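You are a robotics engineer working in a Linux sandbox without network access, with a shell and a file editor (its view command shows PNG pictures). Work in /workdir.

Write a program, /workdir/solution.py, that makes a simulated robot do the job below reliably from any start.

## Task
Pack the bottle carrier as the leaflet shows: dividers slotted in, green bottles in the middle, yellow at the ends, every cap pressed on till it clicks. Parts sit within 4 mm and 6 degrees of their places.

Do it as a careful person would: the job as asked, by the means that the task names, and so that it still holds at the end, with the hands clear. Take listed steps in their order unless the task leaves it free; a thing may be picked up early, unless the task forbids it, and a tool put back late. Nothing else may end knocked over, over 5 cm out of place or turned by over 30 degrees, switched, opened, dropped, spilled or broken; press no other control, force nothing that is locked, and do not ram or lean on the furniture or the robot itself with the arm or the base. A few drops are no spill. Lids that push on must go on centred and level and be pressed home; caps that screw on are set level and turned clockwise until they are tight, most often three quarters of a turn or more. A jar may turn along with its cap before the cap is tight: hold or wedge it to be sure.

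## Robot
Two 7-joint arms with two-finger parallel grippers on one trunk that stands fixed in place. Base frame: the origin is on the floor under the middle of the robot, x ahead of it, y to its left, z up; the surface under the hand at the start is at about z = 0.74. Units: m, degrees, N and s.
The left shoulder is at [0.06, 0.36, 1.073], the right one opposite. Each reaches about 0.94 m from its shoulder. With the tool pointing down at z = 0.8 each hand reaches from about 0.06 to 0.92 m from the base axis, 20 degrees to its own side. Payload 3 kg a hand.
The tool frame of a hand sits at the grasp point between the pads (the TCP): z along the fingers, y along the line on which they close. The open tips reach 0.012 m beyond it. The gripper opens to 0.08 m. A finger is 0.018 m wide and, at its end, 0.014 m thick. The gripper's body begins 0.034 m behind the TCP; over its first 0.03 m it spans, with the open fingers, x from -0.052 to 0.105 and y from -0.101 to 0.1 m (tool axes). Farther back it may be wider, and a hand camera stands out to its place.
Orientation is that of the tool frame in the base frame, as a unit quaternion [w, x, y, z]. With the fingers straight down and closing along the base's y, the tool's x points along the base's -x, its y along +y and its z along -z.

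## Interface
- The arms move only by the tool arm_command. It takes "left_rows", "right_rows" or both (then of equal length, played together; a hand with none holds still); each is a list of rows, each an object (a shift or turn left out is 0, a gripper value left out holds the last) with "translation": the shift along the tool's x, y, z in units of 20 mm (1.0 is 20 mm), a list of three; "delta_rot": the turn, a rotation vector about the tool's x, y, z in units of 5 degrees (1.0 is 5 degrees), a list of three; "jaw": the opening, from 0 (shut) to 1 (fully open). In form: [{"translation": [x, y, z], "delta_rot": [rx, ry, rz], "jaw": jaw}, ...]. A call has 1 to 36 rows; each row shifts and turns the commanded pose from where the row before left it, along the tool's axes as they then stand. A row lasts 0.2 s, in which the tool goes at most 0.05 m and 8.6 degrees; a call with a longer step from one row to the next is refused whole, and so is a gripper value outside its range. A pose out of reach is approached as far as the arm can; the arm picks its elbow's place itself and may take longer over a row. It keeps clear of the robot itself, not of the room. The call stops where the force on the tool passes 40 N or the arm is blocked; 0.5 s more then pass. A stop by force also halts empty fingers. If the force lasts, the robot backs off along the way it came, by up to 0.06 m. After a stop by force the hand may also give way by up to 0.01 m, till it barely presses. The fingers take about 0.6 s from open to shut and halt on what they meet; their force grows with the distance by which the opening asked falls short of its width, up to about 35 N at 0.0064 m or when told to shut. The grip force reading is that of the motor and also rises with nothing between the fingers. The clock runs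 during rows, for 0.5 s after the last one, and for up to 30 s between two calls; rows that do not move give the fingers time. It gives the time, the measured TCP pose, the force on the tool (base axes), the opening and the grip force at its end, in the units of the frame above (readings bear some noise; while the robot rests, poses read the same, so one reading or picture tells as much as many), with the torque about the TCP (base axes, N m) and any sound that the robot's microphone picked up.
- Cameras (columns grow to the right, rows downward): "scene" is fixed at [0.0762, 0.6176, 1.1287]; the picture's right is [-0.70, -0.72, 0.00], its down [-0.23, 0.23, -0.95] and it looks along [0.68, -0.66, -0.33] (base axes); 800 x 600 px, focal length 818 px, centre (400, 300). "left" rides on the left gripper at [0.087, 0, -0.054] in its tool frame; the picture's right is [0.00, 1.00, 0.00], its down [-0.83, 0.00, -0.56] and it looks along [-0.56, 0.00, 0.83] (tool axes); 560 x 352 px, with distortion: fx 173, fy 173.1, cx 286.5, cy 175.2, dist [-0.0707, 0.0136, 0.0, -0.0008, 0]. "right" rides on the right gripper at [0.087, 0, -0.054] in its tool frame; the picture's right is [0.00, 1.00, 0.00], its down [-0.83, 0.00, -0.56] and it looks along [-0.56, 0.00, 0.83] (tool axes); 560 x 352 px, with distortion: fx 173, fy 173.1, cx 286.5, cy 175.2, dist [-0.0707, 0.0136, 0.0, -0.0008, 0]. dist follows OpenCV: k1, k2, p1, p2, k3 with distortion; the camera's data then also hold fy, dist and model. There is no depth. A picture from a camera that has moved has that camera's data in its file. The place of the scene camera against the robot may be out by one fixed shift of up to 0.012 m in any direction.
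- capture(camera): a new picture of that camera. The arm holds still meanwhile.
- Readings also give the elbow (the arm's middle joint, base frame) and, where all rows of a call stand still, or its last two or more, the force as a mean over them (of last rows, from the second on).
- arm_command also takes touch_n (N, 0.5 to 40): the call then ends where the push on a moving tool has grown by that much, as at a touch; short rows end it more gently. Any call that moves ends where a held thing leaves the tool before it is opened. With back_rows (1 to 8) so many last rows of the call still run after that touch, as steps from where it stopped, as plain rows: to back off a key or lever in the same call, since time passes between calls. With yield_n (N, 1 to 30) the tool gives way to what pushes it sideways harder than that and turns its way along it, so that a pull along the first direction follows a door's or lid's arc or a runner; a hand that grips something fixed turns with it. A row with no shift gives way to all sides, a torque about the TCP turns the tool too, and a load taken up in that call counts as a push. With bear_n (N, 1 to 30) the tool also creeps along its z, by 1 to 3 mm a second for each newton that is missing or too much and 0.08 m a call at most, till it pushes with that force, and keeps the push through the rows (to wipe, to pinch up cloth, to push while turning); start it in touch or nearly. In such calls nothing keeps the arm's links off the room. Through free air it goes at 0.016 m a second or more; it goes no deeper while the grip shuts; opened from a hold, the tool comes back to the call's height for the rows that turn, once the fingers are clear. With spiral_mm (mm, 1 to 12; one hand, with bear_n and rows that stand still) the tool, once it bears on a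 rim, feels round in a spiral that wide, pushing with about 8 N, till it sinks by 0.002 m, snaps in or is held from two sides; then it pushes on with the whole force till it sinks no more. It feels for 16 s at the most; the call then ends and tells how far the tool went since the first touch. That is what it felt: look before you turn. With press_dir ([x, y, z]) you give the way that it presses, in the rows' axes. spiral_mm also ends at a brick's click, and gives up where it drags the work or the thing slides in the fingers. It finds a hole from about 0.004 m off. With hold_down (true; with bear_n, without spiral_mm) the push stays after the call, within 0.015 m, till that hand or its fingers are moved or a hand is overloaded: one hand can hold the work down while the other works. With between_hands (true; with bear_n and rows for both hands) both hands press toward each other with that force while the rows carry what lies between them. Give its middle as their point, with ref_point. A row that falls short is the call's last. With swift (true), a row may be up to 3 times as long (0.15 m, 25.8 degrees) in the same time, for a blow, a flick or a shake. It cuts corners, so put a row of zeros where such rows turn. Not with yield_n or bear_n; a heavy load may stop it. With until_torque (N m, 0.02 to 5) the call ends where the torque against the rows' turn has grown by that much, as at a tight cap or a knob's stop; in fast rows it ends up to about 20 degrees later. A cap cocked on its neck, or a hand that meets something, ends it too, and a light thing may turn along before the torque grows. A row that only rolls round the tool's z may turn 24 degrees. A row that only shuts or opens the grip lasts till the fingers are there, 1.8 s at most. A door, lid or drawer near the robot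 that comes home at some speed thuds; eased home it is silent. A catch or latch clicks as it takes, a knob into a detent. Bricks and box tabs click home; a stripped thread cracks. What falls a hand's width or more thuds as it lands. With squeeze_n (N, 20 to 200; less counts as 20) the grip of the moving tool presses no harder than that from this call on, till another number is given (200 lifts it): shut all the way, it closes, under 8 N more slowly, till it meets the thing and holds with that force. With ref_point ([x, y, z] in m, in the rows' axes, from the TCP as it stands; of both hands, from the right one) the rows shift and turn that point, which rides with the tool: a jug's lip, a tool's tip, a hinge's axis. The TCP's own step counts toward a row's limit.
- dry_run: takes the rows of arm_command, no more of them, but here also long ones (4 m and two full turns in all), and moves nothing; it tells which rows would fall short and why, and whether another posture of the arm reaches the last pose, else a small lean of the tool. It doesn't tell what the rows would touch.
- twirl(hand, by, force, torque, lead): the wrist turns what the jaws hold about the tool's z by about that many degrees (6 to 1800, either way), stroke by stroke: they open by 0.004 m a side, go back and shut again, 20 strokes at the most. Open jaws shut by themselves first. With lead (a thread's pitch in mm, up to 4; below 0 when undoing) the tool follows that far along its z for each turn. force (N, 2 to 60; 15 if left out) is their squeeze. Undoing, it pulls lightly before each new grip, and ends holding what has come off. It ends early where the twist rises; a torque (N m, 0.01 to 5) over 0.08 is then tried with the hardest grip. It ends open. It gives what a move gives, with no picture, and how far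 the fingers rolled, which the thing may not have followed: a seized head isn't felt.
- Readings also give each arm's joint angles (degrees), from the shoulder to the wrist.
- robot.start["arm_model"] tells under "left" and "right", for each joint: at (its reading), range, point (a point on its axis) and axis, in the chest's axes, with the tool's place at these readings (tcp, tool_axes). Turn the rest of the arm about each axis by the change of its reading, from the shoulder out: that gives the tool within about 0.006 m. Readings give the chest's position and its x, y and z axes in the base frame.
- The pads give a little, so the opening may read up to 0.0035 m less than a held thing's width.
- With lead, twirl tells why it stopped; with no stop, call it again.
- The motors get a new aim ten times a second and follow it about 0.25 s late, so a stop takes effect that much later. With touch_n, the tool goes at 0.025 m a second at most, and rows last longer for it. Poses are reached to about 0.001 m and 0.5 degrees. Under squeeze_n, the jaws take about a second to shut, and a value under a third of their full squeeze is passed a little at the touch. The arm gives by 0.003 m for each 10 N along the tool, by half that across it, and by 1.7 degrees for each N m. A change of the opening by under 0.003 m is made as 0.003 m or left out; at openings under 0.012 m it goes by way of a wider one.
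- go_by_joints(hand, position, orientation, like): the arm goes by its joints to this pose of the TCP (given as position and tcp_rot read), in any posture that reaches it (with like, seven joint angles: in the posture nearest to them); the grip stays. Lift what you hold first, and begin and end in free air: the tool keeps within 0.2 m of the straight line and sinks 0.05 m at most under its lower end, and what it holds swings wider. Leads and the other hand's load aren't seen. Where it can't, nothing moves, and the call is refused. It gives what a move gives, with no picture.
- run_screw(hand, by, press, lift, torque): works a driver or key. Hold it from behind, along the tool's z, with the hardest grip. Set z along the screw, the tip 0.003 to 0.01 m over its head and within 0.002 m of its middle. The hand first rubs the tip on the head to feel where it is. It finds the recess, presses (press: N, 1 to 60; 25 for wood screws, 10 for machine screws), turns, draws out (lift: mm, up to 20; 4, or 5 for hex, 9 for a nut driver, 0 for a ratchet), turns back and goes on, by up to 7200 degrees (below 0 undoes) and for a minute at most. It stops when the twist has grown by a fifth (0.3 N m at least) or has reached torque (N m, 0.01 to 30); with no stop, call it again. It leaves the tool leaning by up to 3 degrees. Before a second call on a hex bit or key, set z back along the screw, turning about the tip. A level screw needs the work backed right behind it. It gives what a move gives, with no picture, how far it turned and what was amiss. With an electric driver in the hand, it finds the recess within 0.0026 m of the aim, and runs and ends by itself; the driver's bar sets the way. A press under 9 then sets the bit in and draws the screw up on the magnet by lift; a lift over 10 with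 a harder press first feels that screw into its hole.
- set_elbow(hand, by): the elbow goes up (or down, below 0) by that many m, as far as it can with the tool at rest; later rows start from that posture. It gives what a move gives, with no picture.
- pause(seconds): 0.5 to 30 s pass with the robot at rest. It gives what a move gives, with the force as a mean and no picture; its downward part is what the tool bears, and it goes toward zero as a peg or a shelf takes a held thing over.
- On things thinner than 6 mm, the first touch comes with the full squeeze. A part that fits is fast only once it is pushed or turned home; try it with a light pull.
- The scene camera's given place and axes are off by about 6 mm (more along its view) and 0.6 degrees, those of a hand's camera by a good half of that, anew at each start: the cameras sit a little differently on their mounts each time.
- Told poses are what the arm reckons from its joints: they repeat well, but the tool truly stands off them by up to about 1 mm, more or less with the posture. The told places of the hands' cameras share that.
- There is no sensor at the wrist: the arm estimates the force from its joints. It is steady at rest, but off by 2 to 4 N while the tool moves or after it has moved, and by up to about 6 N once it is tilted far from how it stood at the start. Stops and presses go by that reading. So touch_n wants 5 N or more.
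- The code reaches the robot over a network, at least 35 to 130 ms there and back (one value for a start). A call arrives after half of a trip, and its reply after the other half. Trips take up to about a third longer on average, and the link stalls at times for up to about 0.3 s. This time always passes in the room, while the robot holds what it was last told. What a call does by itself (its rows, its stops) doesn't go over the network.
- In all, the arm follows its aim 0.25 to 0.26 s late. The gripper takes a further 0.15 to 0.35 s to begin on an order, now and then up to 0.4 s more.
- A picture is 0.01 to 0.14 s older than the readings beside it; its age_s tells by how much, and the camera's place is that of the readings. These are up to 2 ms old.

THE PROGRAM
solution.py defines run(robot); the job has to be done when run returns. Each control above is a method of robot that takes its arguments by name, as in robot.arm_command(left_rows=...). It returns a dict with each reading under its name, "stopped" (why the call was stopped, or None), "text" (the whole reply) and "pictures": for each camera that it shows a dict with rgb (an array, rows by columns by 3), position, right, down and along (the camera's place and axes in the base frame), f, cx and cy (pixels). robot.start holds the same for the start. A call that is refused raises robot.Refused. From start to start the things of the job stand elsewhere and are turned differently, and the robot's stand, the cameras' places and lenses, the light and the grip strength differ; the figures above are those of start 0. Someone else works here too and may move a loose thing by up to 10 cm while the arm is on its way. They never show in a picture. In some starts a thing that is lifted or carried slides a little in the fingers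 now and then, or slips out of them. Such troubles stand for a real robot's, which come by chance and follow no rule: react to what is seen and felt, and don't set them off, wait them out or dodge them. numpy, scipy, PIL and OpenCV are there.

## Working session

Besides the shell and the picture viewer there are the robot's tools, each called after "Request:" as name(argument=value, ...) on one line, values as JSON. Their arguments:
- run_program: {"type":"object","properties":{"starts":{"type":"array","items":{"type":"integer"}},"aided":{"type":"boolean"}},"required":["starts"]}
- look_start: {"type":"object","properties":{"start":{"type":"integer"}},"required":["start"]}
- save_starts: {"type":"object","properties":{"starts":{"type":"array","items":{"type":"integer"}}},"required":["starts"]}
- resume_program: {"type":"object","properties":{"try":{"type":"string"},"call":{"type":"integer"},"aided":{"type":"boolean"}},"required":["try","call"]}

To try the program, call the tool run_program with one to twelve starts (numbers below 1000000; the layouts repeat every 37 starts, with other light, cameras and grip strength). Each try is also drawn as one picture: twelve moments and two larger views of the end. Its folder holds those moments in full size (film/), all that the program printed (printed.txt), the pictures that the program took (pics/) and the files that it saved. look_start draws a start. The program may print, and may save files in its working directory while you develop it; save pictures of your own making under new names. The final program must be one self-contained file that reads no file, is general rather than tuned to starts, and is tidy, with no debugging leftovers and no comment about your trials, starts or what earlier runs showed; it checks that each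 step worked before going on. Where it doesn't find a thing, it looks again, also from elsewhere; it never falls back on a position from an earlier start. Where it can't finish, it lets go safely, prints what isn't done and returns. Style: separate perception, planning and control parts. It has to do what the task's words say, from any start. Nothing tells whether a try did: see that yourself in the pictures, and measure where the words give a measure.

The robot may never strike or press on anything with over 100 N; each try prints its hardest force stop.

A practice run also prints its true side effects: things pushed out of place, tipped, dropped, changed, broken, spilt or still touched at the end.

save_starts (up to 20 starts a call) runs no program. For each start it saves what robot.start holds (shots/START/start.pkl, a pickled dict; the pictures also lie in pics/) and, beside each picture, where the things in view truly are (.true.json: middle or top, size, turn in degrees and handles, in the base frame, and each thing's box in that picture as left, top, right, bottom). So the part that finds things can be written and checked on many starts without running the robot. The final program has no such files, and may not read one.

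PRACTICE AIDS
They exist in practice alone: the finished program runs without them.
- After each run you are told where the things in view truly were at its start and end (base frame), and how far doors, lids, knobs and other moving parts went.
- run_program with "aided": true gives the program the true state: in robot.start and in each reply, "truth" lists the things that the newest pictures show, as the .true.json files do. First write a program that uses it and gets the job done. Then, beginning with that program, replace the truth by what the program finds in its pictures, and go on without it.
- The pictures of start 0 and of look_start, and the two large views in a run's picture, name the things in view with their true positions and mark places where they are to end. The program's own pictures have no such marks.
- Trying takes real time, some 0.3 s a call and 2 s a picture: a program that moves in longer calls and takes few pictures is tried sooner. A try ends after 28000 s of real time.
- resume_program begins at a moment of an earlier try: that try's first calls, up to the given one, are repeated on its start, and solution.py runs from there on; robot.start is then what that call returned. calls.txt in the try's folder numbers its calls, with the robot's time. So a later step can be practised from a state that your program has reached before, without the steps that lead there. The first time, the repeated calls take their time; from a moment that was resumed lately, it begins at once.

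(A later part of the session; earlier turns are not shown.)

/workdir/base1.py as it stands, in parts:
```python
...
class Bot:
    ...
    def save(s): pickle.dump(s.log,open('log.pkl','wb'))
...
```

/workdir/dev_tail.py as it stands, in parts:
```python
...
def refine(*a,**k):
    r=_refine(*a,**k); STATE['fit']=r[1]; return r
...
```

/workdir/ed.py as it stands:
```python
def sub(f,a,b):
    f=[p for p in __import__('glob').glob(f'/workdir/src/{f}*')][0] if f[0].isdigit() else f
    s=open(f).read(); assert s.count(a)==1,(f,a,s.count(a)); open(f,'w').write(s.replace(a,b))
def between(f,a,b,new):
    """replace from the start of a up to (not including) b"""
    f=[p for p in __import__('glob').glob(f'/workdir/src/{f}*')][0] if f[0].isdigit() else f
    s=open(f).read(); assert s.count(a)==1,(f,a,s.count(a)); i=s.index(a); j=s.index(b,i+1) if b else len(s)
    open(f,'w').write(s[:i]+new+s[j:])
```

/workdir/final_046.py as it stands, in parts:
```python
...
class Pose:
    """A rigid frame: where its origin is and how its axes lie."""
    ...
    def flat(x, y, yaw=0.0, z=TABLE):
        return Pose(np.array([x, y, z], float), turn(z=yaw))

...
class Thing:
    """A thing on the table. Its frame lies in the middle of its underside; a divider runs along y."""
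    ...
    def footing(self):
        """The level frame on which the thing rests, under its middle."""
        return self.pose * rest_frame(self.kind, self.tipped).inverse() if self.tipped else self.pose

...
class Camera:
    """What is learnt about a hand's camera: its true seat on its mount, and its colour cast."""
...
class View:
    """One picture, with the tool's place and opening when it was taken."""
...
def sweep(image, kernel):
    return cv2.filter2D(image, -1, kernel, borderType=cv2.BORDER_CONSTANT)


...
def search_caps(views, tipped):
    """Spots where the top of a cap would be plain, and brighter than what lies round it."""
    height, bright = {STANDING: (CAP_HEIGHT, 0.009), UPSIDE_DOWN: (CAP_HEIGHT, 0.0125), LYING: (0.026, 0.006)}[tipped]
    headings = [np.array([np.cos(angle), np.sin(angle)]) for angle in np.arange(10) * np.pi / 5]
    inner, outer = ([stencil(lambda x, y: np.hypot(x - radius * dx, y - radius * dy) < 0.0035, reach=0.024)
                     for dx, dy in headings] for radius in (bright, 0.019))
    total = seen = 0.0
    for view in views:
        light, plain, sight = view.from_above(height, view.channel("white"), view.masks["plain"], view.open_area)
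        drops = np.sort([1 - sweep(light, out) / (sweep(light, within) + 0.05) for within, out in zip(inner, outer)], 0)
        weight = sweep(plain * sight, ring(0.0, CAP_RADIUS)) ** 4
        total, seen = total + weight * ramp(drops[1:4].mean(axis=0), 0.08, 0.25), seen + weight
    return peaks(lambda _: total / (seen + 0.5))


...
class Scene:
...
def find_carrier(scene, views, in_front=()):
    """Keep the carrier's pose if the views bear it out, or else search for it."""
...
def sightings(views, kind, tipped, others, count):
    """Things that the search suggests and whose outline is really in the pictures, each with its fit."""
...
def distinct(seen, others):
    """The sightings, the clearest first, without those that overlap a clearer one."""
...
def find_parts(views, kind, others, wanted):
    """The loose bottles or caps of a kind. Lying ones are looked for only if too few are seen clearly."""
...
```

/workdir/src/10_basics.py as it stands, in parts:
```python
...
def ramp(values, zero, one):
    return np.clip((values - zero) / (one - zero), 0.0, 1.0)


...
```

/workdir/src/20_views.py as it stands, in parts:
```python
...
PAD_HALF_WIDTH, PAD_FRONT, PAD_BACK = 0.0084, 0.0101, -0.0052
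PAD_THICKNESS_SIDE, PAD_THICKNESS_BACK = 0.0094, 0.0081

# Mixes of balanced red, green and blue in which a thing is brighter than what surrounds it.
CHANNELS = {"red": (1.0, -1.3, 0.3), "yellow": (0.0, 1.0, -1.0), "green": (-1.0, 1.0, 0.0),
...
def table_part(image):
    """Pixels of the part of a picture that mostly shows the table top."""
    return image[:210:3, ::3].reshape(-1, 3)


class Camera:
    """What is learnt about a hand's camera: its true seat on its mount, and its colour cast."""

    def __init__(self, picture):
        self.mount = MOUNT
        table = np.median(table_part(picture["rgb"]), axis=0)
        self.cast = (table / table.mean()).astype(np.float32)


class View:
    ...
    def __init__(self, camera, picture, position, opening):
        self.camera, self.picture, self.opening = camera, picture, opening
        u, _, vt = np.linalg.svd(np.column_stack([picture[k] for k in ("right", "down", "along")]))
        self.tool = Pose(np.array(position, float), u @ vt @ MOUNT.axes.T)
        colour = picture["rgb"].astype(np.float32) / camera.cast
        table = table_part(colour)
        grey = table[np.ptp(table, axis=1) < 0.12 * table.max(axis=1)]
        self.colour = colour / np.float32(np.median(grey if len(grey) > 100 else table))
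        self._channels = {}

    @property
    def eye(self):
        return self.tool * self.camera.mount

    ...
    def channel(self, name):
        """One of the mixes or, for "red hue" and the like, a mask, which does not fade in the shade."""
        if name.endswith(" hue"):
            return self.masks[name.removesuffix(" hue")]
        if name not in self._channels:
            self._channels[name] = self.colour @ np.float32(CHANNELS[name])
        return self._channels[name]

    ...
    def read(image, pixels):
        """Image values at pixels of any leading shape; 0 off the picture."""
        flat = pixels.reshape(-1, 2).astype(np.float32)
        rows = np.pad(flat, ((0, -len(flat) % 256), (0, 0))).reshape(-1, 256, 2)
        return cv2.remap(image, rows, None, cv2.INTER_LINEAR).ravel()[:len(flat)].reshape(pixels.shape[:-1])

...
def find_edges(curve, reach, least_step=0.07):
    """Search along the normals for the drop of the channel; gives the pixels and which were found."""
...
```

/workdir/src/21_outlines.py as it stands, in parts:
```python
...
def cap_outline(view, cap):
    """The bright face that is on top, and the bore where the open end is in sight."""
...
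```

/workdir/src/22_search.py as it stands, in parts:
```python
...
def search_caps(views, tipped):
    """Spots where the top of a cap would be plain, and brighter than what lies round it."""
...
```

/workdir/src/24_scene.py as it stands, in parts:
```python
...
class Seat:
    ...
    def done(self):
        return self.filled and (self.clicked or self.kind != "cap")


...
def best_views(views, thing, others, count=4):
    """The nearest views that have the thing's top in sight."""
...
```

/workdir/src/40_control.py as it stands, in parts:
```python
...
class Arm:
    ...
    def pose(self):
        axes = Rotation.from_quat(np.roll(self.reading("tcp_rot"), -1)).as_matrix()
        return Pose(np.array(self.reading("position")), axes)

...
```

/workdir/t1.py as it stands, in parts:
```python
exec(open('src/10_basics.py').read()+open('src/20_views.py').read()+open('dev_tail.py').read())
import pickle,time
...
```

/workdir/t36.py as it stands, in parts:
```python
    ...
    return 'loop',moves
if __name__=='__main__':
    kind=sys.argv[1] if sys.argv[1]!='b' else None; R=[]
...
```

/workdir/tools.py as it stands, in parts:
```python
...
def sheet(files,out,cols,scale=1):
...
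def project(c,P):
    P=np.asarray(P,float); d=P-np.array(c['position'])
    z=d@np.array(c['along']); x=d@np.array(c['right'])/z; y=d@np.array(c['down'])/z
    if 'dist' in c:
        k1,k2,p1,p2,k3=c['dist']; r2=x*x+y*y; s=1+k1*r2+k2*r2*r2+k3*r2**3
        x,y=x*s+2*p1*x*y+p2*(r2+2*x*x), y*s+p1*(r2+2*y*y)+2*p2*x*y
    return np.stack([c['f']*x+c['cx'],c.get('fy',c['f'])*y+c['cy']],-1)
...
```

```bash
cd /workdir && cat > x2.py <<'E'
import pickle,numpy as np,cv2,sys,importlib.util
from tools import sheet
def module(path):
    spec=importlib.util.spec_from_file_location('m'+str(abs(hash(path))),path); m=importlib.util.module_from_spec(spec); sys.modules[spec.name]=m; spec.loader.exec_module(m); return m
def view(m,e,rgb=None):
    name,p,pos,op,mount,cast,T,load=e
    if rgb is not None: p={**p,'rgb':rgb}
    c=m.Camera(p); c.mount=m.Pose(*mount); c.cast=cast
    return m.View(c,p,pos,op)
if __name__=='__main__':
    m=module('final_046.py')
    L=pickle.load(open('runs/048_start33/log.pkl','rb'))
    ims=[]
    for i,e in enumerate(L[:108]):
        if e[0]!='right' or i<80: continue
        v=view(m,e)
        for x in e[6]:
            if 'cap' in x['name'] and x['centre'][2]<0.77:
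                u=v.project(np.array(x['centre'])+[0,0,0.011])
                if 32<u[0]<528 and 32<u[1]<230:
                    a,b=int(u[0]),int(u[1]); c=e[1]['rgb'][b-32:b+32,a-32:a+32]
                    ims.append(cv2.resize(c[...,::-1],None,fx=2.5,fy=2.5,interpolation=cv2.INTER_NEAREST))
                    cv2.putText(ims[-1],str(i),(2,12),0,0.45,(0,0,255))
                    if len(ims)%6==0: print(i,x['centre'],c[32,12:52:1,2].tolist())
    sheet(ims[:40],'tmp/c33.png',8)
E
python3 x2.py
```

```text
84 [0.507, 0.157, 0.751] [188, 190, 189, 179, 162, 148, 141, 134, 134, 136, 143, 146, 161, 211, 248, 243, 255, 255, 255, 255, 255, 255, 255, 255, 255, 255, 255, 217, 205, 209, 213, 213, 210, 209, 209, 214, 215, 212, 212, 215]
96 [0.482, -0.004, 0.751] [231, 231, 228, 225, 217, 207, 201, 196, 192, 201, 202, 207, 215, 244, 252, 255, 255, 255, 255, 251, 255, 255, 253, 249, 251, 255, 255, 255, 238, 239, 240, 239, 239, 240, 241, 239, 238, 242, 246, 241]
101 [0.586, 0.125, 0.751] [195, 199, 196, 194, 189, 190, 184, 176, 162, 165, 179, 196, 226, 244, 252, 255, 255, 255, 255, 253, 254, 254, 255, 255, 255, 255, 255, 251, 241, 206, 205, 208, 211, 215, 215, 214, 210, 209, 213, 213]
```

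View /workdir/tmp/c33.png

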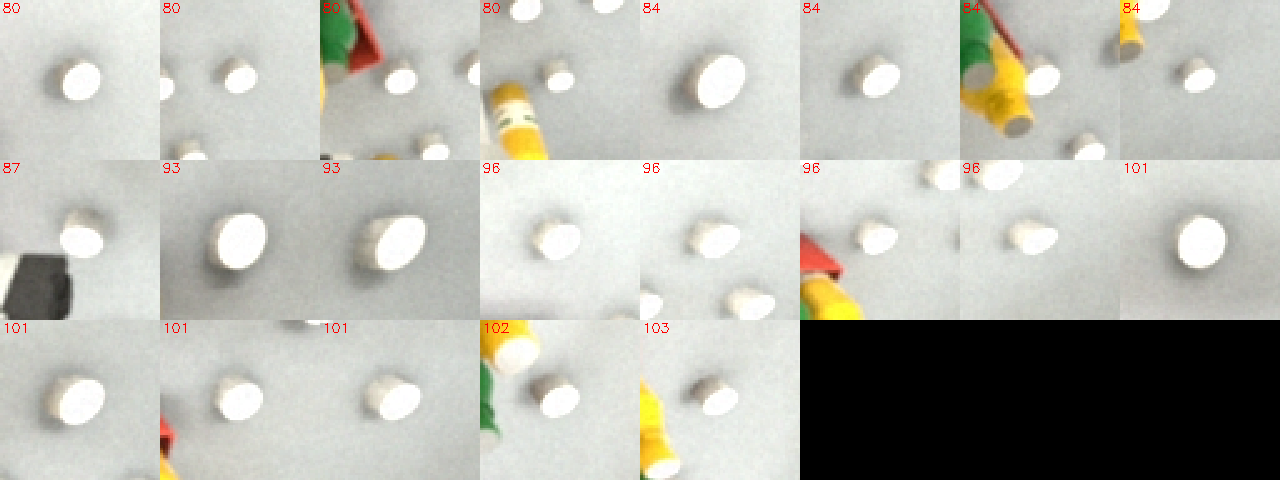

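```bash
cd /workdir && cat ed.py && python3 - <<'E'
import re
p='src/20_views.py'; s=open(p).read()
s=s.replace('''PAD_THICKNESS_SIDE, PAD_THICKNESS_BACK = 0.0094, 0.0081
''','''PAD_THICKNESS_SIDE, PAD_THICKNESS_BACK = 0.0094, 0.0081
HIGHLIGHT_RANGE = 0.6          # how much brighter than the table full white is made to count, at the least
''')
s=s.replace('''        self.colour = colour / np.float32(np.median(grey if len(grey) > 100 else table))
        self._channels = {}
''','''        level = np.float32(np.median(grey if len(grey) > 100 else table))
        self.colour = colour / level
        self._channels = {"white": stretch_highlights(self.colour[..., 2], 255 / camera.cast[2] / level)}
''')
s=s.replace('''class Camera:
''','''def stretch_highlights(light, full):
    """Give white things back their contrast in an overexposed picture; light and full count in table levels."""
    extra = max(HIGHLIGHT_RANGE / max(full - 1, 0.08) - 1, 0)
    return light + np.float32(extra) * np.maximum(light - 1, 0)


class Camera:
''')
open(p,'w').write(s)
E
cat src/*.py > new.py
cat > x3.py <<'E'
"""real washed-out surveys"""
import pickle,numpy as np,re,sys
from x2 import module,view
np.set_printoptions(precision=0,suppress=True,linewidth=220)
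L=pickle.load(open('runs/048_start33/log.pkl','rb'))
lines=open('runs/048_start33/log.txt').read().split('\n')
sets=[];last=0;start=None
for l in lines:
    m=re.match(r'  look (\d+)',l)
    if m: last=int(m[1])
    if l.startswith('survey'): start=last+1
    if 'read_scene' in l: sets.append((start,last+1,l))
for path in sys.argv[1:]:
    m=module(path); print(path)
    for a,b,l in sets[:12]:
        V=[view(m,e) for e in L[a:b]]
        S=m.Scene(); m.find_carrier(S,V)
        bottles=[m.Thing(k,m.Pose.flat(float(x)/1e3,float(y)/1e3)) for k,x,y in re.findall(r'(green|yellow)\[\s*([-\d.]+)\s+([-\d.]+)',l)]
        if not bottles:
            for s in S.seats: s.filled=s.kind!='cap'
        want=l.split('carrier')[0].count('cap')+l.count('cap[')
        others=[S.carrier,*S.packed,*bottles]
        seen=m.distinct([p for t,c in ((0,want+12),(180,want+24)) for p in m.sightings(V,'cap',t,others,c)],others)
        f=m.find_parts(V,'cap',others,want)
        print(a,b,'want',want,'found',len(f),[t.tipped for t in f if t.tipped],' '.join(f'{t.footing.xy*1e3}{"/"+str(t.tipped) if t.tipped else ""}{fit.support:.2f}' for t,fit in seen))
E
time python3 x3.py final_046.py new.py
```

```text
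def sub(f,a,b):
    f=[p for p in __import__('glob').glob(f'/workdir/src/{f}*')][0] if f[0].isdigit() else f
    s=open(f).read(); assert s.count(a)==1,(f,a,s.count(a)); open(f,'w').write(s.replace(a,b))
def between(f,a,b,new):
    """replace from the start of a up to (not including) b"""
    f=[p for p in __import__('glob').glob(f'/workdir/src/{f}*')][0] if f[0].isdigit() else f
    s=open(f).read(); assert s.count(a)==1,(f,a,s.count(a)); i=s.index(a); j=s.index(b,i+1) if b else len(s)
    open(f,'w').write(s[:i]+new+s[j:])
Still running in the background as job /tmp/bash_jobs.1000/54c9d60efe37 (pid 14052).
```

```bash
cat /tmp/bash_jobs.1000/54c9d60efe37/stdout | tail -30; top -bn1 | head -12
```

```text
def sub(f,a,b):
    f=[p for p in __import__('glob').glob(f'/workdir/src/{f}*')][0] if f[0].isdigit() else f
    s=open(f).read(); assert s.count(a)==1,(f,a,s.count(a)); open(f,'w').write(s.replace(a,b))
def between(f,a,b,new):
    """replace from the start of a up to (not including) b"""
    f=[p for p in __import__('glob').glob(f'/workdir/src/{f}*')][0] if f[0].isdigit() else f
    s=open(f).read(); assert s.count(a)==1,(f,a,s.count(a)); i=s.index(a); j=s.index(b,i+1) if b else len(s)
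    open(f,'w').write(s[:i]+new+s[j:])
top - 04:08:25 up 1 day, 31 min,  0 users,  load average: 1.04, 0.97, 0.64
Tasks: 82 total, 2 running, 80 sleep, 0 d-sleep, 0 stopped, 0 zombie
%Cpu(s): 46.5 us,  0.0 sy,  0.0 ni, 44.2 id,  0.0 wa,  0.0 hi,  2.3 si,  7.0 st 
MiB Mem :   3984.7 total,   3176.2 free,    703.8 used,    353.3 buff/cache     
MiB Swap:      0.0 total,      0.0 free,      0.0 used.   3281.0 avail Mem 

  PID USER      PR  NI    VIRT    RES    SHR S  %CPU  %MEM     TIME+ COMMAND
14058 agent     20   0  768676 384940  49384 R  98.4   9.4   9:09.72 python3.13
    1 root      10 -10   66532  14592  10048 S   0.0   0.4   4:32.38 process_a+
    2 root      20   0       0      0      0 S   0.0   0.0   0:00.01 kthreadd
    3 root      20   0       0      0      0 S   0.0   0.0   0:00.00 pool_work+
    4 root       0 -20       0      0      0 I   0.0   0.0   0:00.00 kworker/R+
```

```bash
tail -n +9 /tmp/bash_jobs.1000/54c9d60efe37/stdout | cut -c1-260; cat /tmp/bash_jobs.1000/54c9d60efe37/stderr
```

```text
final_046.py
14 22 want 8 found 7 [] [586. 125.]0.97 [587. 255.]0.94 [ 603. -267.]0.82 [ 372. -141.]1.00 [506. 157.]0.81 [481.  -3.]0.78 [ 432. -253.]0.80
14 30 want 8 found 4 [] [587. 255.]1.00 [586. 124.]1.00 [508. 157.]0.93 [483.  -4.]0.86
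59 67 want 8 found 6 [] [587. 256.]0.89 [586. 125.]0.89 [ 372. -141.]1.00 [482.  -3.]0.86 [507. 157.]0.86 [ 432. -253.]0.88
59 75 want 8 found 5 [] [586. 125.]1.00 [508. 156.]0.94 [587. 255.]0.98 [483.  -4.]0.93 [ 373. -141.]0.88
89 97 want 8 found 5 [] [587. 255.]0.97 [586. 125.]0.97 [481.  -3.]0.75 [ 333. -196.]1.00 [ 432. -253.]0.76
89 105 want 8 found 3 [] [587. 255.]1.00 [586. 124.]1.00 [482.  -4.]0.89
114 122 want 5 found 3 [] [507. 158.]0.76 [ 334. -195.]1.00 [ 432. -253.]0.77
114 130 want 5 found 1 [] [ 336. -194.]0.78
133 141 want 4 found 3 [] [ 603. -267.]0.76 [506. 158.]0.75 [ 432. -253.]0.75
133 149 want 4 found 0 [] 
149 157 want 4 found 2 [] [506. 158.]0.75 [ 432. -253.]0.77
149 165 want 4 found 0 [] 
new.py
14 22 want 8 found 7 [] [586. 125.]1.00 [587. 255.]0.97 [ 603. -267.]0.85 [ 372. -141.]1.00 [506. 157.]0.81 [481.  -3.]0.78 [ 432. -253.]0.80
14 30 want 8 found 5 [] [508. 157.]0.97 [587. 255.]1.00 [586. 124.]1.00 [483.  -4.]0.92 [ 373. -141.]0.83
59 67 want 8 found 7 [] [587. 255.]0.95 [586. 125.]0.95 [ 603. -267.]0.78 [ 373. -141.]1.00 [507. 157.]0.92 [482.  -3.]0.86 [ 432. -254.]0.88
59 75 want 8 found 7 [] [482.  -4.]1.00 [508. 156.]1.00 [586. 125.]1.00 [587. 255.]0.98 [ 434. -254.]0.83 [ 373. -141.]0.90 [ 520. -381.]0.78
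89 97 want 8 found 6 [] [586. 125.]0.98 [587. 255.]0.97 [ 603. -267.]0.82 [481.  -3.]0.75 [ 334. -196.]1.00 [ 432. -253.]0.79
89 105 want 8 found 5 [] [507. 156.]1.00 [587. 255.]1.00 [586. 124.]1.00 [482.  -4.]0.94 [ 336. -195.]0.84
114 122 want 5 found 3 [] [507. 157.]0.81 [ 432. -253.]0.80 [ 334. -195.]1.00
114 130 want 5 found 2 [] [507. 157.]1.00 [ 335. -194.]0.91
133 141 want 4 found 3 [] [ 603. -268.]0.81 [506. 158.]0.78 [ 432. -253.]0.82
133 149 want 4 found 3 [] [507. 157.]1.00 [ 520. -381.]0.81 [ 433. -255.]0.78
149 157 want 4 found 3 [] [ 603. -267.]0.78 [506. 157.]0.81 [ 432. -253.]0.77
149 165 want 4 found 1 [] [507. 157.]0.96

real	10m33.968s
user	9m52.874s
sys	0m0.774s
```

```bash
cd /workdir && cat > x4.py <<'E'
import pickle,numpy as np,cv2,sys
from x2 import module,view
from tools import sheet
np.set_printoptions(precision=1,suppress=True,linewidth=220)
L=pickle.load(open('runs/048_start33/log.pkl','rb'))
m=module('new.py')
V=[view(m,e) for e in L[149:165]]
S=m.Scene(); m.find_carrier(S,V)
for s in S.seats: s.filled=s.kind!='cap'
others=[S.carrier,*S.packed]
spots=[(p.xy*1e3,round(s,2)) for p,s in m.search_caps(V,0)]
print(spots[:14])
ims=[]
for xy in ((0.604,-0.268),(0.507,0.157),(0.433,-0.254),(0.520,-0.381)):
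    t=m.Thing('cap',m.Pose.flat(*xy)); B=m.best_views(V,t,others)
    t.pose,fit=m.refine([t],B,m.ON_TABLE,(10,6,4,3),others); print(xy,t.pose.xy*1e3,fit.support,fit.count)
    for v in B:
        u=v.project(t.middle); a,b=int(u[0]),int(u[1]); R=22; k=4
        for kind in (0,1):
            src=v.picture['rgb'][...,::-1] if kind==0 else cv2.cvtColor(np.clip(v.channel('white')*140,0,255).astype(np.uint8),cv2.COLOR_GRAY2BGR)
            im=cv2.resize(np.pad(src,((R,R),(R,R),(0,0)))[b:b+2*R,a:a+2*R],None,fx=k,fy=k,interpolation=cv2.INTER_NEAREST).copy() if 0<=a<560 and 0<=b<352 else np.zeros((2*R*k,2*R*k,3),np.uint8)
            if kind:
                for c in m.cap_outline(v,t):
                    e,f=m.find_edges(c,3)
                    for p,q,ff,us in zip(c.pixels,e,f,c.usable):
                        col=(0,200,0) if ff and np.linalg.norm(p-q)<1.2 else (0,0,255) if us else (255,0,0)
                        cv2.circle(im,tuple(int(z) for z in (p-[a-R,b-R]+0.5)*k),2,col,-1)
            cv2.putText(im,str(V.index(v)),(2,12),0,0.45,(0,0,255)); ims.append(im)
sheet(ims,'tmp/c33.png',8)
E
python3 x4.py
```

```text
[(array([ 435., -253.]), 0.89), (array([507., 158.]), 0.87), (array([252., -88.]), 0.84), (array([ 252., -121.]), 0.84), (array([252.,  20.]), 0.82), (array([252., -55.]), 0.82), (array([252.,  62.]), 0.81), (array([252., -25.]), 0.8), (array([ 603., -268.]), 0.79), (array([252., 251.]), 0.78), (array([252., 224.]), 0.78), (array([255., 116.]), 0.78), (array([252., 167.]), 0.76), (array([ 252., -148.]), 0.75)]
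(0.604, -0.268) [ 603.5 -267.7] 0.6944444444444444 50
(0.507, 0.157) [507.4 156.6] 0.9722222222222222 70
(0.433, -0.254) [ 433.4 -254.6] 0.7222222222222222 52
(0.52, -0.381) [ 520.2 -381.3] 0.6470588235294118 44
```

View /workdir/tmp/c33.png

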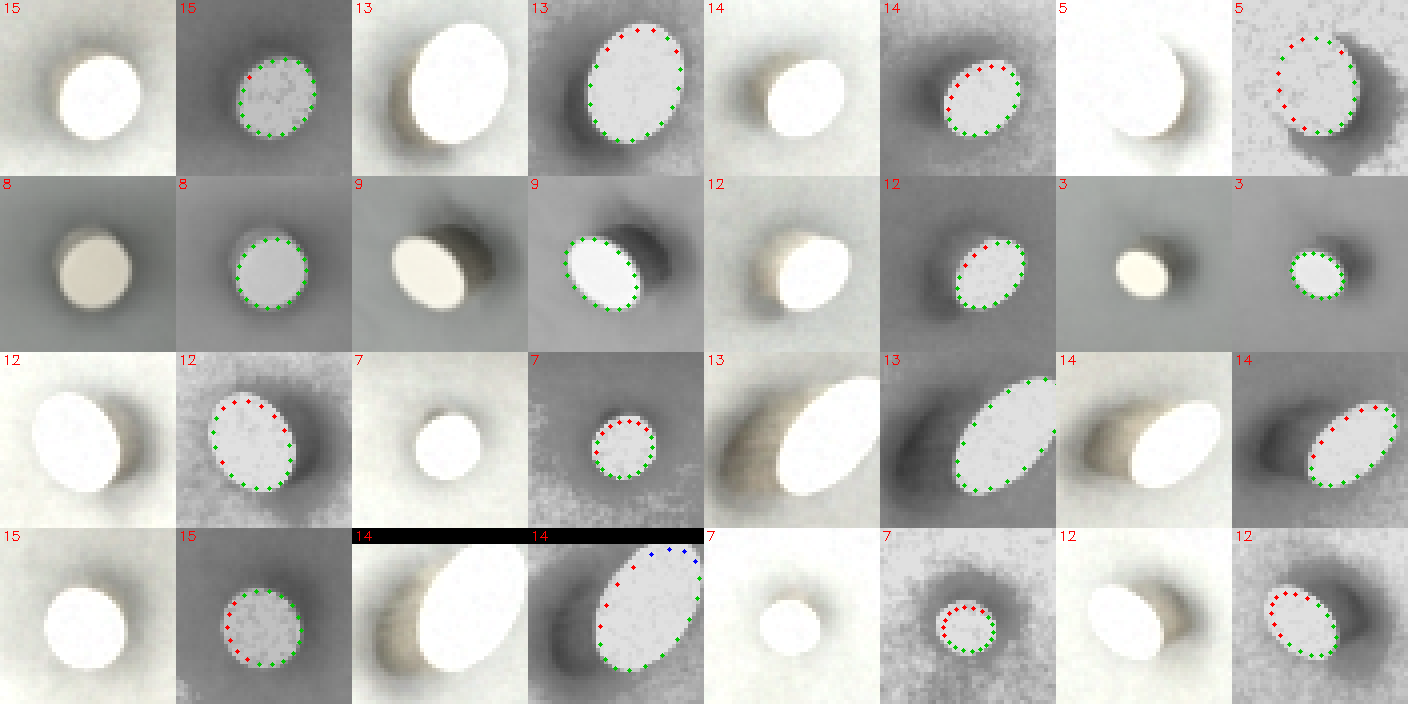

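```bash
cd /workdir && cat > x5.py <<'E'
import pickle,numpy as np,cv2,sys,glob
from x2 import module,view
np.set_printoptions(precision=2,suppress=True,linewidth=220)
m=module('new.py')
runs=['runs/048_start33']+[r for r in sorted(glob.glob('runs/0[2-4]*_start*')) if r.split('start')[1] in('6','15','4','114','117','13','1','17','3')]
rows=[];done=set()
for r in runs:
    s=r.split('start')[1]
    try: L=pickle.load(open(r+'/log.pkl','rb'))
    except Exception: continue
    if len(L)<60 or not L[0][6] or len(L[0])!=8 or s in done: continue
    done.add(s)
    for i,e in enumerate(L[14:130]):
        caps=[x for x in e[6] or [] if 'cap' in x['name'] and x['centre'][2]<0.753 and x.get('tilt',0)<3]
        if not caps: continue
        v=view(m,e); level=float(np.median(m.table_part(e[1]['rgb'])[:,2]))
        for x in caps:
            t=m.Thing('cap',m.Pose.flat(*x['centre'][:2]))
            if np.linalg.norm(v.eye.at-t.middle)>0.4: continue
            if not m.cap_outline(v,t)[0].usable.all(): continue
            t.pose,fit=m.refine([t],[v],m.ON_TABLE,(5,4))
            c=m.cap_outline(v,t)[0]; ed,f=m.find_edges(c,3)
            off=((ed-c.pixels)*c.normals).sum(1)
            if f.mean()<0.85 or off[f].std()>0.6: continue
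            out=np.median(m.View.read(e[1]['rgb'][...,2].astype(np.float32),c.pixels+5*c.normals))
            rows.append((int(s),level,out,np.median(off[f]),off[f].std(),np.linalg.norm(v.eye.at-t.middle),*((t.pose.xy-x['centre'][:2])*1e3)))
R=np.array(rows); np.save('tmp/bloom.npy',R); print(done,len(R))
for col,n in ((1,'level'),(2,'outside')):
    print(n)
    for lo in range(70,260,15):
        k=(R[:,col]>=lo)&(R[:,col]<lo+15)
        if k.sum()>2: print(lo,k.sum(),'offset',np.percentile(R[k,3],[10,50,90]),'std',R[k,4].mean().round(2),'err mm',np.abs(R[k,6:]).mean(0),set(R[k,0].astype(int).tolist()))
E
time python3 x5.py
```

```text
{'6', '117', '1', '33', '15', '17', '114', '4', '13'} 719
level
70 14 offset [-0.04  0.03  0.18] std 0.09 err mm [0.72 1.38] {17}
85 73 offset [0.04 0.14 0.25] std 0.11 err mm [0.68 1.09] {1, 4, 117, 17}
100 132 offset [0.05 0.16 0.26] std 0.13 err mm [0.69 0.89] {33, 1, 4, 6, 13, 15, 17, 114, 117}
115 158 offset [0.06 0.16 0.29] std 0.11 err mm [0.75 0.78] {33, 1, 4, 6, 13, 15, 17, 114, 117}
130 159 offset [0.07 0.18 0.32] std 0.12 err mm [0.83 0.81] {33, 1, 4, 6, 13, 15, 114, 117}
145 89 offset [0.11 0.24 0.39] std 0.13 err mm [0.62 0.84] {33, 1, 6, 13, 15, 114, 117}
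160 42 offset [0.14 0.3  0.48] std 0.13 err mm [0.59 0.86] {33, 6, 13, 15, 114}
175 29 offset [0.17 0.51 0.71] std 0.18 err mm [0.73 1.49] {33, 6, 15}
190 13 offset [0.42 0.74 0.91] std 0.22 err mm [0.48 1.55] {33}
205 3 offset [0.48 0.56 0.58] std 0.16 err mm [0.2  0.98] {33}
220 5 offset [0.39 0.74 0.84] std 0.21 err mm [0.44 0.7 ] {33}
outside
70 19 offset [0.08 0.17 0.24] std 0.11 err mm [0.44 0.67] {33, 13, 1, 17}
85 70 offset [0.07 0.19 0.31] std 0.13 err mm [0.78 1.  ] {33, 1, 4, 13, 15, 17, 114, 117}
100 88 offset [0.03 0.16 0.28] std 0.12 err mm [0.87 0.99] {33, 1, 4, 13, 15, 17, 114, 117}
115 141 offset [0.07 0.17 0.32] std 0.13 err mm [0.76 0.98] {33, 1, 4, 6, 13, 15, 17, 114, 117}
130 136 offset [0.05 0.15 0.27] std 0.11 err mm [0.66 0.85] {33, 1, 4, 6, 13, 15, 114, 117}
145 124 offset [0.05 0.15 0.27] std 0.12 err mm [0.72 0.73] {33, 1, 4, 6, 13, 15, 114, 117}
160 58 offset [0.06 0.23 0.45] std 0.12 err mm [0.62 0.75] {33, 4, 6, 13, 15, 114, 117}
175 42 offset [0.22 0.38 0.74] std 0.13 err mm [0.6 0.9] {33, 13, 6, 15}
190 23 offset [0.39 0.55 0.84] std 0.18 err mm [0.5  1.26] {33, 13, 6, 15}
205 7 offset [0.48 0.65 0.8 ] std 0.18 err mm [1.26 1.73] {33, 6, 15}
220 3 offset [0.63 0.65 0.72] std 0.21 err mm [0.24 2.54] {6, 15}
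real	0m14.648s
user	0m10.608s
sys	0m1.065s
```

```bash
cd /workdir && python3 - <<'E'
from ed import *
between('20','def stretch_highlights','class Camera:','''def restore_highlights(light, full):
    """Undo how white things fade and spread in an overexposed picture. The table's level is 1, the limit is full."""
    highlights = np.maximum(light - 1, 0)
    shrunk = cv2.erode(highlights, cv2.getStructuringElement(cv2.MORPH_CROSS, (3, 3)))
    glare, gain = float(ramp(full, 1.7, 1.2)), float(np.clip(HIGHLIGHT_RANGE / max(full - 1, 1e-3), 1, 7))
    return light - highlights + gain * (glare * shrunk + (1 - glare) * highlights)


''')
sub('20','stretch_highlights(self','restore_highlights(self')
E
cat src/*.py > new.py; python3 x5.py | head -13; python3 x4.py
```

```text
{'33', '114', '17', '1', '4', '117', '6', '13', '15'} 719
level
70 14 offset [-0.04  0.03  0.18] std 0.09 err mm [0.72 1.38] {17}
85 73 offset [0.04 0.14 0.25] std 0.11 err mm [0.68 1.09] {1, 4, 117, 17}
100 132 offset [0.05 0.16 0.26] std 0.13 err mm [0.7  0.89] {33, 1, 4, 6, 13, 15, 17, 114, 117}
115 158 offset [0.04 0.16 0.29] std 0.11 err mm [0.75 0.78] {33, 1, 4, 6, 13, 15, 17, 114, 117}
130 159 offset [0.05 0.17 0.32] std 0.12 err mm [0.83 0.8 ] {33, 1, 4, 6, 13, 15, 114, 117}
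145 89 offset [-0.08  0.15  0.35] std 0.13 err mm [0.61 0.83] {33, 1, 6, 13, 15, 114, 117}
160 42 offset [-0.29 -0.01  0.19] std 0.14 err mm [0.59 0.84] {33, 6, 13, 15, 114}
175 29 offset [-0.23 -0.07  0.08] std 0.17 err mm [0.73 1.41] {33, 6, 15}
190 13 offset [-0.33 -0.07  0.08] std 0.22 err mm [0.49 1.4 ] {33}
205 3 offset [-0.31 -0.22 -0.2 ] std 0.25 err mm [0.23 0.88] {33}
220 5 offset [-0.2  -0.01  0.21] std 0.24 err mm [0.44 0.77] {33}
[(array([ 435., -250.]), 0.92), (array([507., 155.]), 0.91), (array([252., -88.]), 0.84), (array([ 252., -121.]), 0.84), (array([252.,  20.]), 0.82), (array([252., -55.]), 0.82), (array([252.,  62.]), 0.81), (array([ 600., -268.]), 0.8), (array([252., -25.]), 0.8), (array([252., 251.]), 0.78), (array([252., 224.]), 0.78), (array([255., 116.]), 0.78), (array([252., 167.]), 0.76), (array([ 519., -379.]), 0.76)]
(0.604, -0.268) [ 603.6 -268.2] 0.9305555555555556 67
(0.507, 0.157) [507.2 156.5] 1.0 72
(0.433, -0.254) [ 433.3 -254.6] 1.0 72
(0.52, -0.381) [ 520.  -382.3] 1.0 68
```

View /workdir/tmp/c33.png

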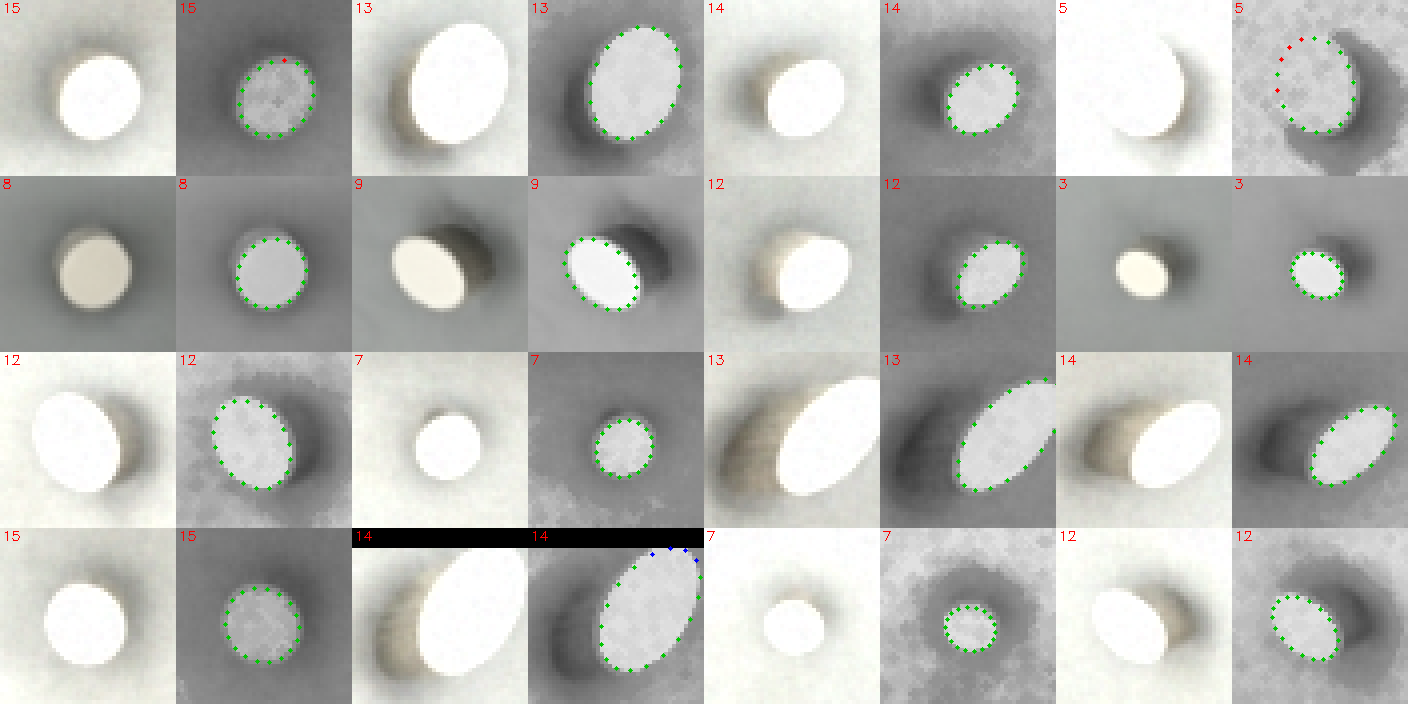

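```bash
cd /workdir && python3 - <<'E'
from ed import *
sub('20','''    glare, gain = float(ramp(full, 1.7, 1.2)), float(np.clip(HIGHLIGHT_RANGE / max(full - 1, 1e-3), 1, 7))
''','''    glare, gain = 0.8 * float(ramp(full, 1.6, 1.2)), float(np.clip(HIGHLIGHT_RANGE / max(full - 1, 1e-3), 1, 7))
''')
E
cat src/*.py > mid.py
python3 - <<'E'
from ed import *
sub('22','''        drops = np.sort([1 - sweep(light, out) / (sweep(light, within) + 0.05) for within, out in zip(inner, outer)], 0)
''','''        pairs = [(sweep(light, within), sweep(light, out)) for within, out in zip(inner, outer)]
        drops = np.sort([(top - beside) / (top + 0.05) for top, beside in pairs], axis=0)
''')
sub('22','ramp(drops[1:4].mean(axis=0), 0.08, 0.25)','ramp(drops[1:4].mean(axis=0), 0.04, 0.21)')
E
cat src/*.py > new.py
cat > x6.py <<'E'
"""rank of the real caps among the search's spots"""
import pickle,numpy as np,re,sys,glob,itertools
from x2 import module,view
def surveys(run):
    sets=[];last=0;start=None
    for l in open(run+'/log.txt').read().split('\n'):
        m=re.match(r'  look (\d+)',l)
        if m: last=int(m[1])
        if l.startswith('survey'): start=last+1
        if 'read_scene' in l and start is not None:
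            caps=[(float(x)/1e3,float(y)/1e3,int(t or 0)) for x,y,t in re.findall(r'cap\[\s*([-\d.]+)\s+([-\d.]+)\s*\](?:<(\d+))?',l)]
            sets.append((start,last+1,l,caps))
    return sets
def bright(e,gain):
    return np.clip(e[1]['rgb']*gain+0.5,0,255).astype(np.uint8)
if __name__=='__main__':
    mods=[module(p) for p in ('final_046.py','mid.py','new.py')]
    part=int(sys.argv[1])
    runs=[r[:-8] for r in sorted(glob.glob('runs/0[3-4]*/log.pkl'))][part::2]
    for r in runs:
        try: S=surveys(r)
        except Exception: continue
        odd=[s for s in S if any(c[2] for c in s[3])]
        use=odd[:2] or S[:1]
        if not use: continue
        L=pickle.load(open(r+'/log.pkl','rb'))
        for a,b,l,caps in use:
            if b-a<8 or not caps: continue
            out=[]
            for m in mods:
                V=[view(m,e) for e in L[a:b]]; res=[]
                for t in sorted({c[2] for c in caps}):
                    if t==0 and odd: continue
                    spots=list(itertools.islice(m.search_caps(V,t),60))
                    hit=[next((i for i,(p,s) in enumerate(spots) if np.hypot(*(p.xy-c[:2]))<0.012),99) for c in caps if c[2]==t]
                    false=sum(all(np.hypot(*(p.xy-c[:2]))>0.012 for c in caps) for p,s in spots[:max(hit)])
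                    res.append(f'{t}:false-before {false if max(hit)<99 else 99} s {spots[max(hit)][1] if max(hit)<99 else 0:.2f}')
                out.append(' '.join(res))
            print(r[5:],a,b,' | '.join(out),flush=True)
E
(timeout 560 python3 x6.py 0 > tmp/x6a.txt 2>&1 &) ; timeout 560 python3 x6.py 1 > tmp/x6b.txt 2>&1; sleep 10; cat tmp/x6a.txt tmp/x6b.txt
```

```text
030_start12 14 22 0:false-before 0 s 0.80 | 0:false-before 0 s 0.80 | 0:false-before 0 s 0.80
030_start4 29 37 90:false-before 0 s 0.80 180:false-before 5 s 0.48 | 90:false-before 0 s 0.80 180:false-before 5 s 0.48 | 90:false-before 0 s 0.80 180:false-before 2 s 0.48
030_start4 42 50 90:false-before 0 s 0.80 180:false-before 3 s 0.49 | 90:false-before 0 s 0.80 180:false-before 3 s 0.49 | 90:false-before 0 s 0.80 180:false-before 1 s 0.49
031_start12 27 35 180:false-before 7 s 0.47 | 180:false-before 7 s 0.47 | 180:false-before 4 s 0.49
031_start12 35 43 90:false-before 1 s 0.67 180:false-before 0 s 0.63 | 90:false-before 1 s 0.67 180:false-before 0 s 0.63 | 90:false-before 1 s 0.67 180:false-before 0 s 0.65
031_start7 27 35 90:false-before 0 s 0.80 180:false-before 1 s 0.65 | 90:false-before 0 s 0.80 180:false-before 1 s 0.65 | 90:false-before 0 s 0.80 180:false-before 1 s 0.65
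031_start7 51 59 90:false-before 0 s 0.80 180:false-before 4 s 0.49 | 90:false-before 0 s 0.80 180:false-before 4 s 0.49 | 90:false-before 0 s 0.80 180:false-before 1 s 0.51
032_start12 27 35 90:false-before 0 s 0.67 | 90:false-before 0 s 0.67 | 90:false-before 1 s 0.67
032_start12 43 51 90:false-before 0 s 0.80 | 90:false-before 0 s 0.80 | 90:false-before 0 s 0.80
033_start12 14 22 0:false-before 0 s 0.80 | 0:false-before 0 s 0.80 | 0:false-before 0 s 0.80
033_start19 14 22 0:false-before 0 s 0.80 | 0:false-before 0 s 0.80 | 0:false-before 0 s 0.80
033_start75 14 22 0:false-before 0 s 0.67 | 0:false-before 0 s 0.67 | 0:false-before 0 s 0.67
035_start74 14 22 0:false-before 0 s 0.81 | 0:false-before 0 s 0.81 | 0:false-before 0 s 0.80
035_start77 14 22 0:false-before 0 s 0.78 | 0:false-before 0 s 0.78 | 0:false-before 0 s 0.79
035_start79 14 22 0:false-before 0 s 0.67 | 0:false-before 0 s 0.67 | 0:false-before 0 s 0.67
036_start81 14 22 0:false-before 0 s 0.67 | 0:false-before 0 s 0.67 | 0:false-before 0 s 0.67
036_start83 14 22 0:false-before 0 s 0.80 | 0:false-before 0 s 0.80 | 0:false-before 0 s 0.80
036_start85 14 22 0:false-before 1 s 0.67 | 0:false-before 1 s 0.67 | 0:false-before 1 s 0.67
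037_start111 14 22 0:false-before 0 s 0.80 | 0:false-before 0 s 0.80 | 0:false-before 0 s 0.80
037_start89 14 22 0:false-before 0 s 0.67 | 0:false-before 0 s 0.67 | 0:false-before 0 s 0.67
037_start91 14 22 0:false-before 0 s 0.67 | 0:false-before 0 s 0.67 | 0:false-before 0 s 0.67
041_start112 14 22 0:false-before 0 s 0.67 | 0:false-before 0 s 0.67 | 0:false-before 0 s 0.67
041_start114 14 22 0:false-before 0 s 0.80 | 0:false-before 0 s 0.80 | 0:false-before 0 s 0.80
041_start116 14 22 0:false-before 0 s 0.67 | 0:false-before 0 s 0.67 | 0:false-before 0 s 0.67
030_start18 14 22 0:false-before 1 s 0.67 | 0:false-before 1 s 0.67 | 0:false-before 0 s 0.67
031_start1 35 43 90:false-before 0 s 0.88 | 90:false-before 0 s 0.88 | 90:false-before 0 s 0.88
031_start1 43 51 90:false-before 0 s 0.88 | 90:false-before 0 s 0.88 | 90:false-before 0 s 0.88
031_start18 26 34 180:false-before 0 s 0.66 | 180:false-before 0 s 0.66 | 180:false-before 0 s 0.63
031_start18 35 43 180:false-before 0 s 0.66 | 180:false-before 0 s 0.66 | 180:false-before 0 s 0.64
032_start1 27 35 90:false-before 0 s 0.67 180:false-before 5 s 0.47 | 90:false-before 0 s 0.67 180:false-before 5 s 0.47 | 90:false-before 0 s 0.67 180:false-before 3 s 0.46
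032_start1 44 52 90:false-before 0 s 0.67 180:false-before 5 s 0.48 | 90:false-before 0 s 0.67 180:false-before 5 s 0.48 | 90:false-before 0 s 0.67 180:false-before 3 s 0.45
032_start18 27 35 180:false-before 9 s 0.48 | 180:false-before 9 s 0.48 | 180:false-before 2 s 0.47
032_start18 43 51 180:false-before 3 s 0.58 | 180:false-before 3 s 0.58 | 180:false-before 0 s 0.57
033_start18 14 22 0:false-before 0 s 0.68 | 0:false-before 0 s 0.68 | 0:false-before 0 s 0.68
033_start74 14 22 0:false-before 0 s 0.81 | 0:false-before 0 s 0.81 | 0:false-before 0 s 0.80
033_start76 109 117 90:false-before 0 s 0.93 | 90:false-before 0 s 0.93 | 90:false-before 0 s 0.93
035_start75 14 22 0:false-before 0 s 0.67 | 0:false-before 0 s 0.67 | 0:false-before 0 s 0.67
035_start78 14 22 0:false-before 0 s 0.80 | 0:false-before 0 s 0.80 | 0:false-before 0 s 0.80
035_start80 14 22 0:false-before 0 s 0.67 | 0:false-before 0 s 0.67 | 0:false-before 0 s 0.67
036_start82 14 22 0:false-before 0 s 0.67 | 0:false-before 0 s 0.67 | 0:false-before 0 s 0.67
036_start84 72 80 90:false-before 0 s 0.80 | 90:false-before 0 s 0.80 | 90:false-before 0 s 0.80
036_start87 14 22 0:false-before 0 s 0.69 | 0:false-before 0 s 0.69 | 0:false-before 0 s 0.71
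037_start88 14 22 0:false-before 0 s 0.67 | 0:false-before 0 s 0.67 | 0:false-before 0 s 0.67
037_start90 14 22 0:false-before 0 s 0.80 | 0:false-before 0 s 0.80 | 0:false-before 0 s 0.80
037_start93 14 22 0:false-before 0 s 0.80 | 0:false-before 0 s 0.80 | 0:false-before 0 s 0.80
041_start113 14 22 0:false-before 0 s 0.67 | 0:false-before 0 s 0.67 | 0:false-before 0 s 0.67
041_start115 14 22 0:false-before 0 s 0.80 | 0:false-before 0 s 0.80 | 0:false-before 0 s 0.80
041_start117 14 22 0:false-before 0 s 0.67 | 0:false-before 0 s 0.67 | 0:false-before 0 s 0.67
041_start119 14 22 0:false-before 0 s 0.67 | 0:false-before 0 s 0.67 | 0:false-before 0 s 0.67
```

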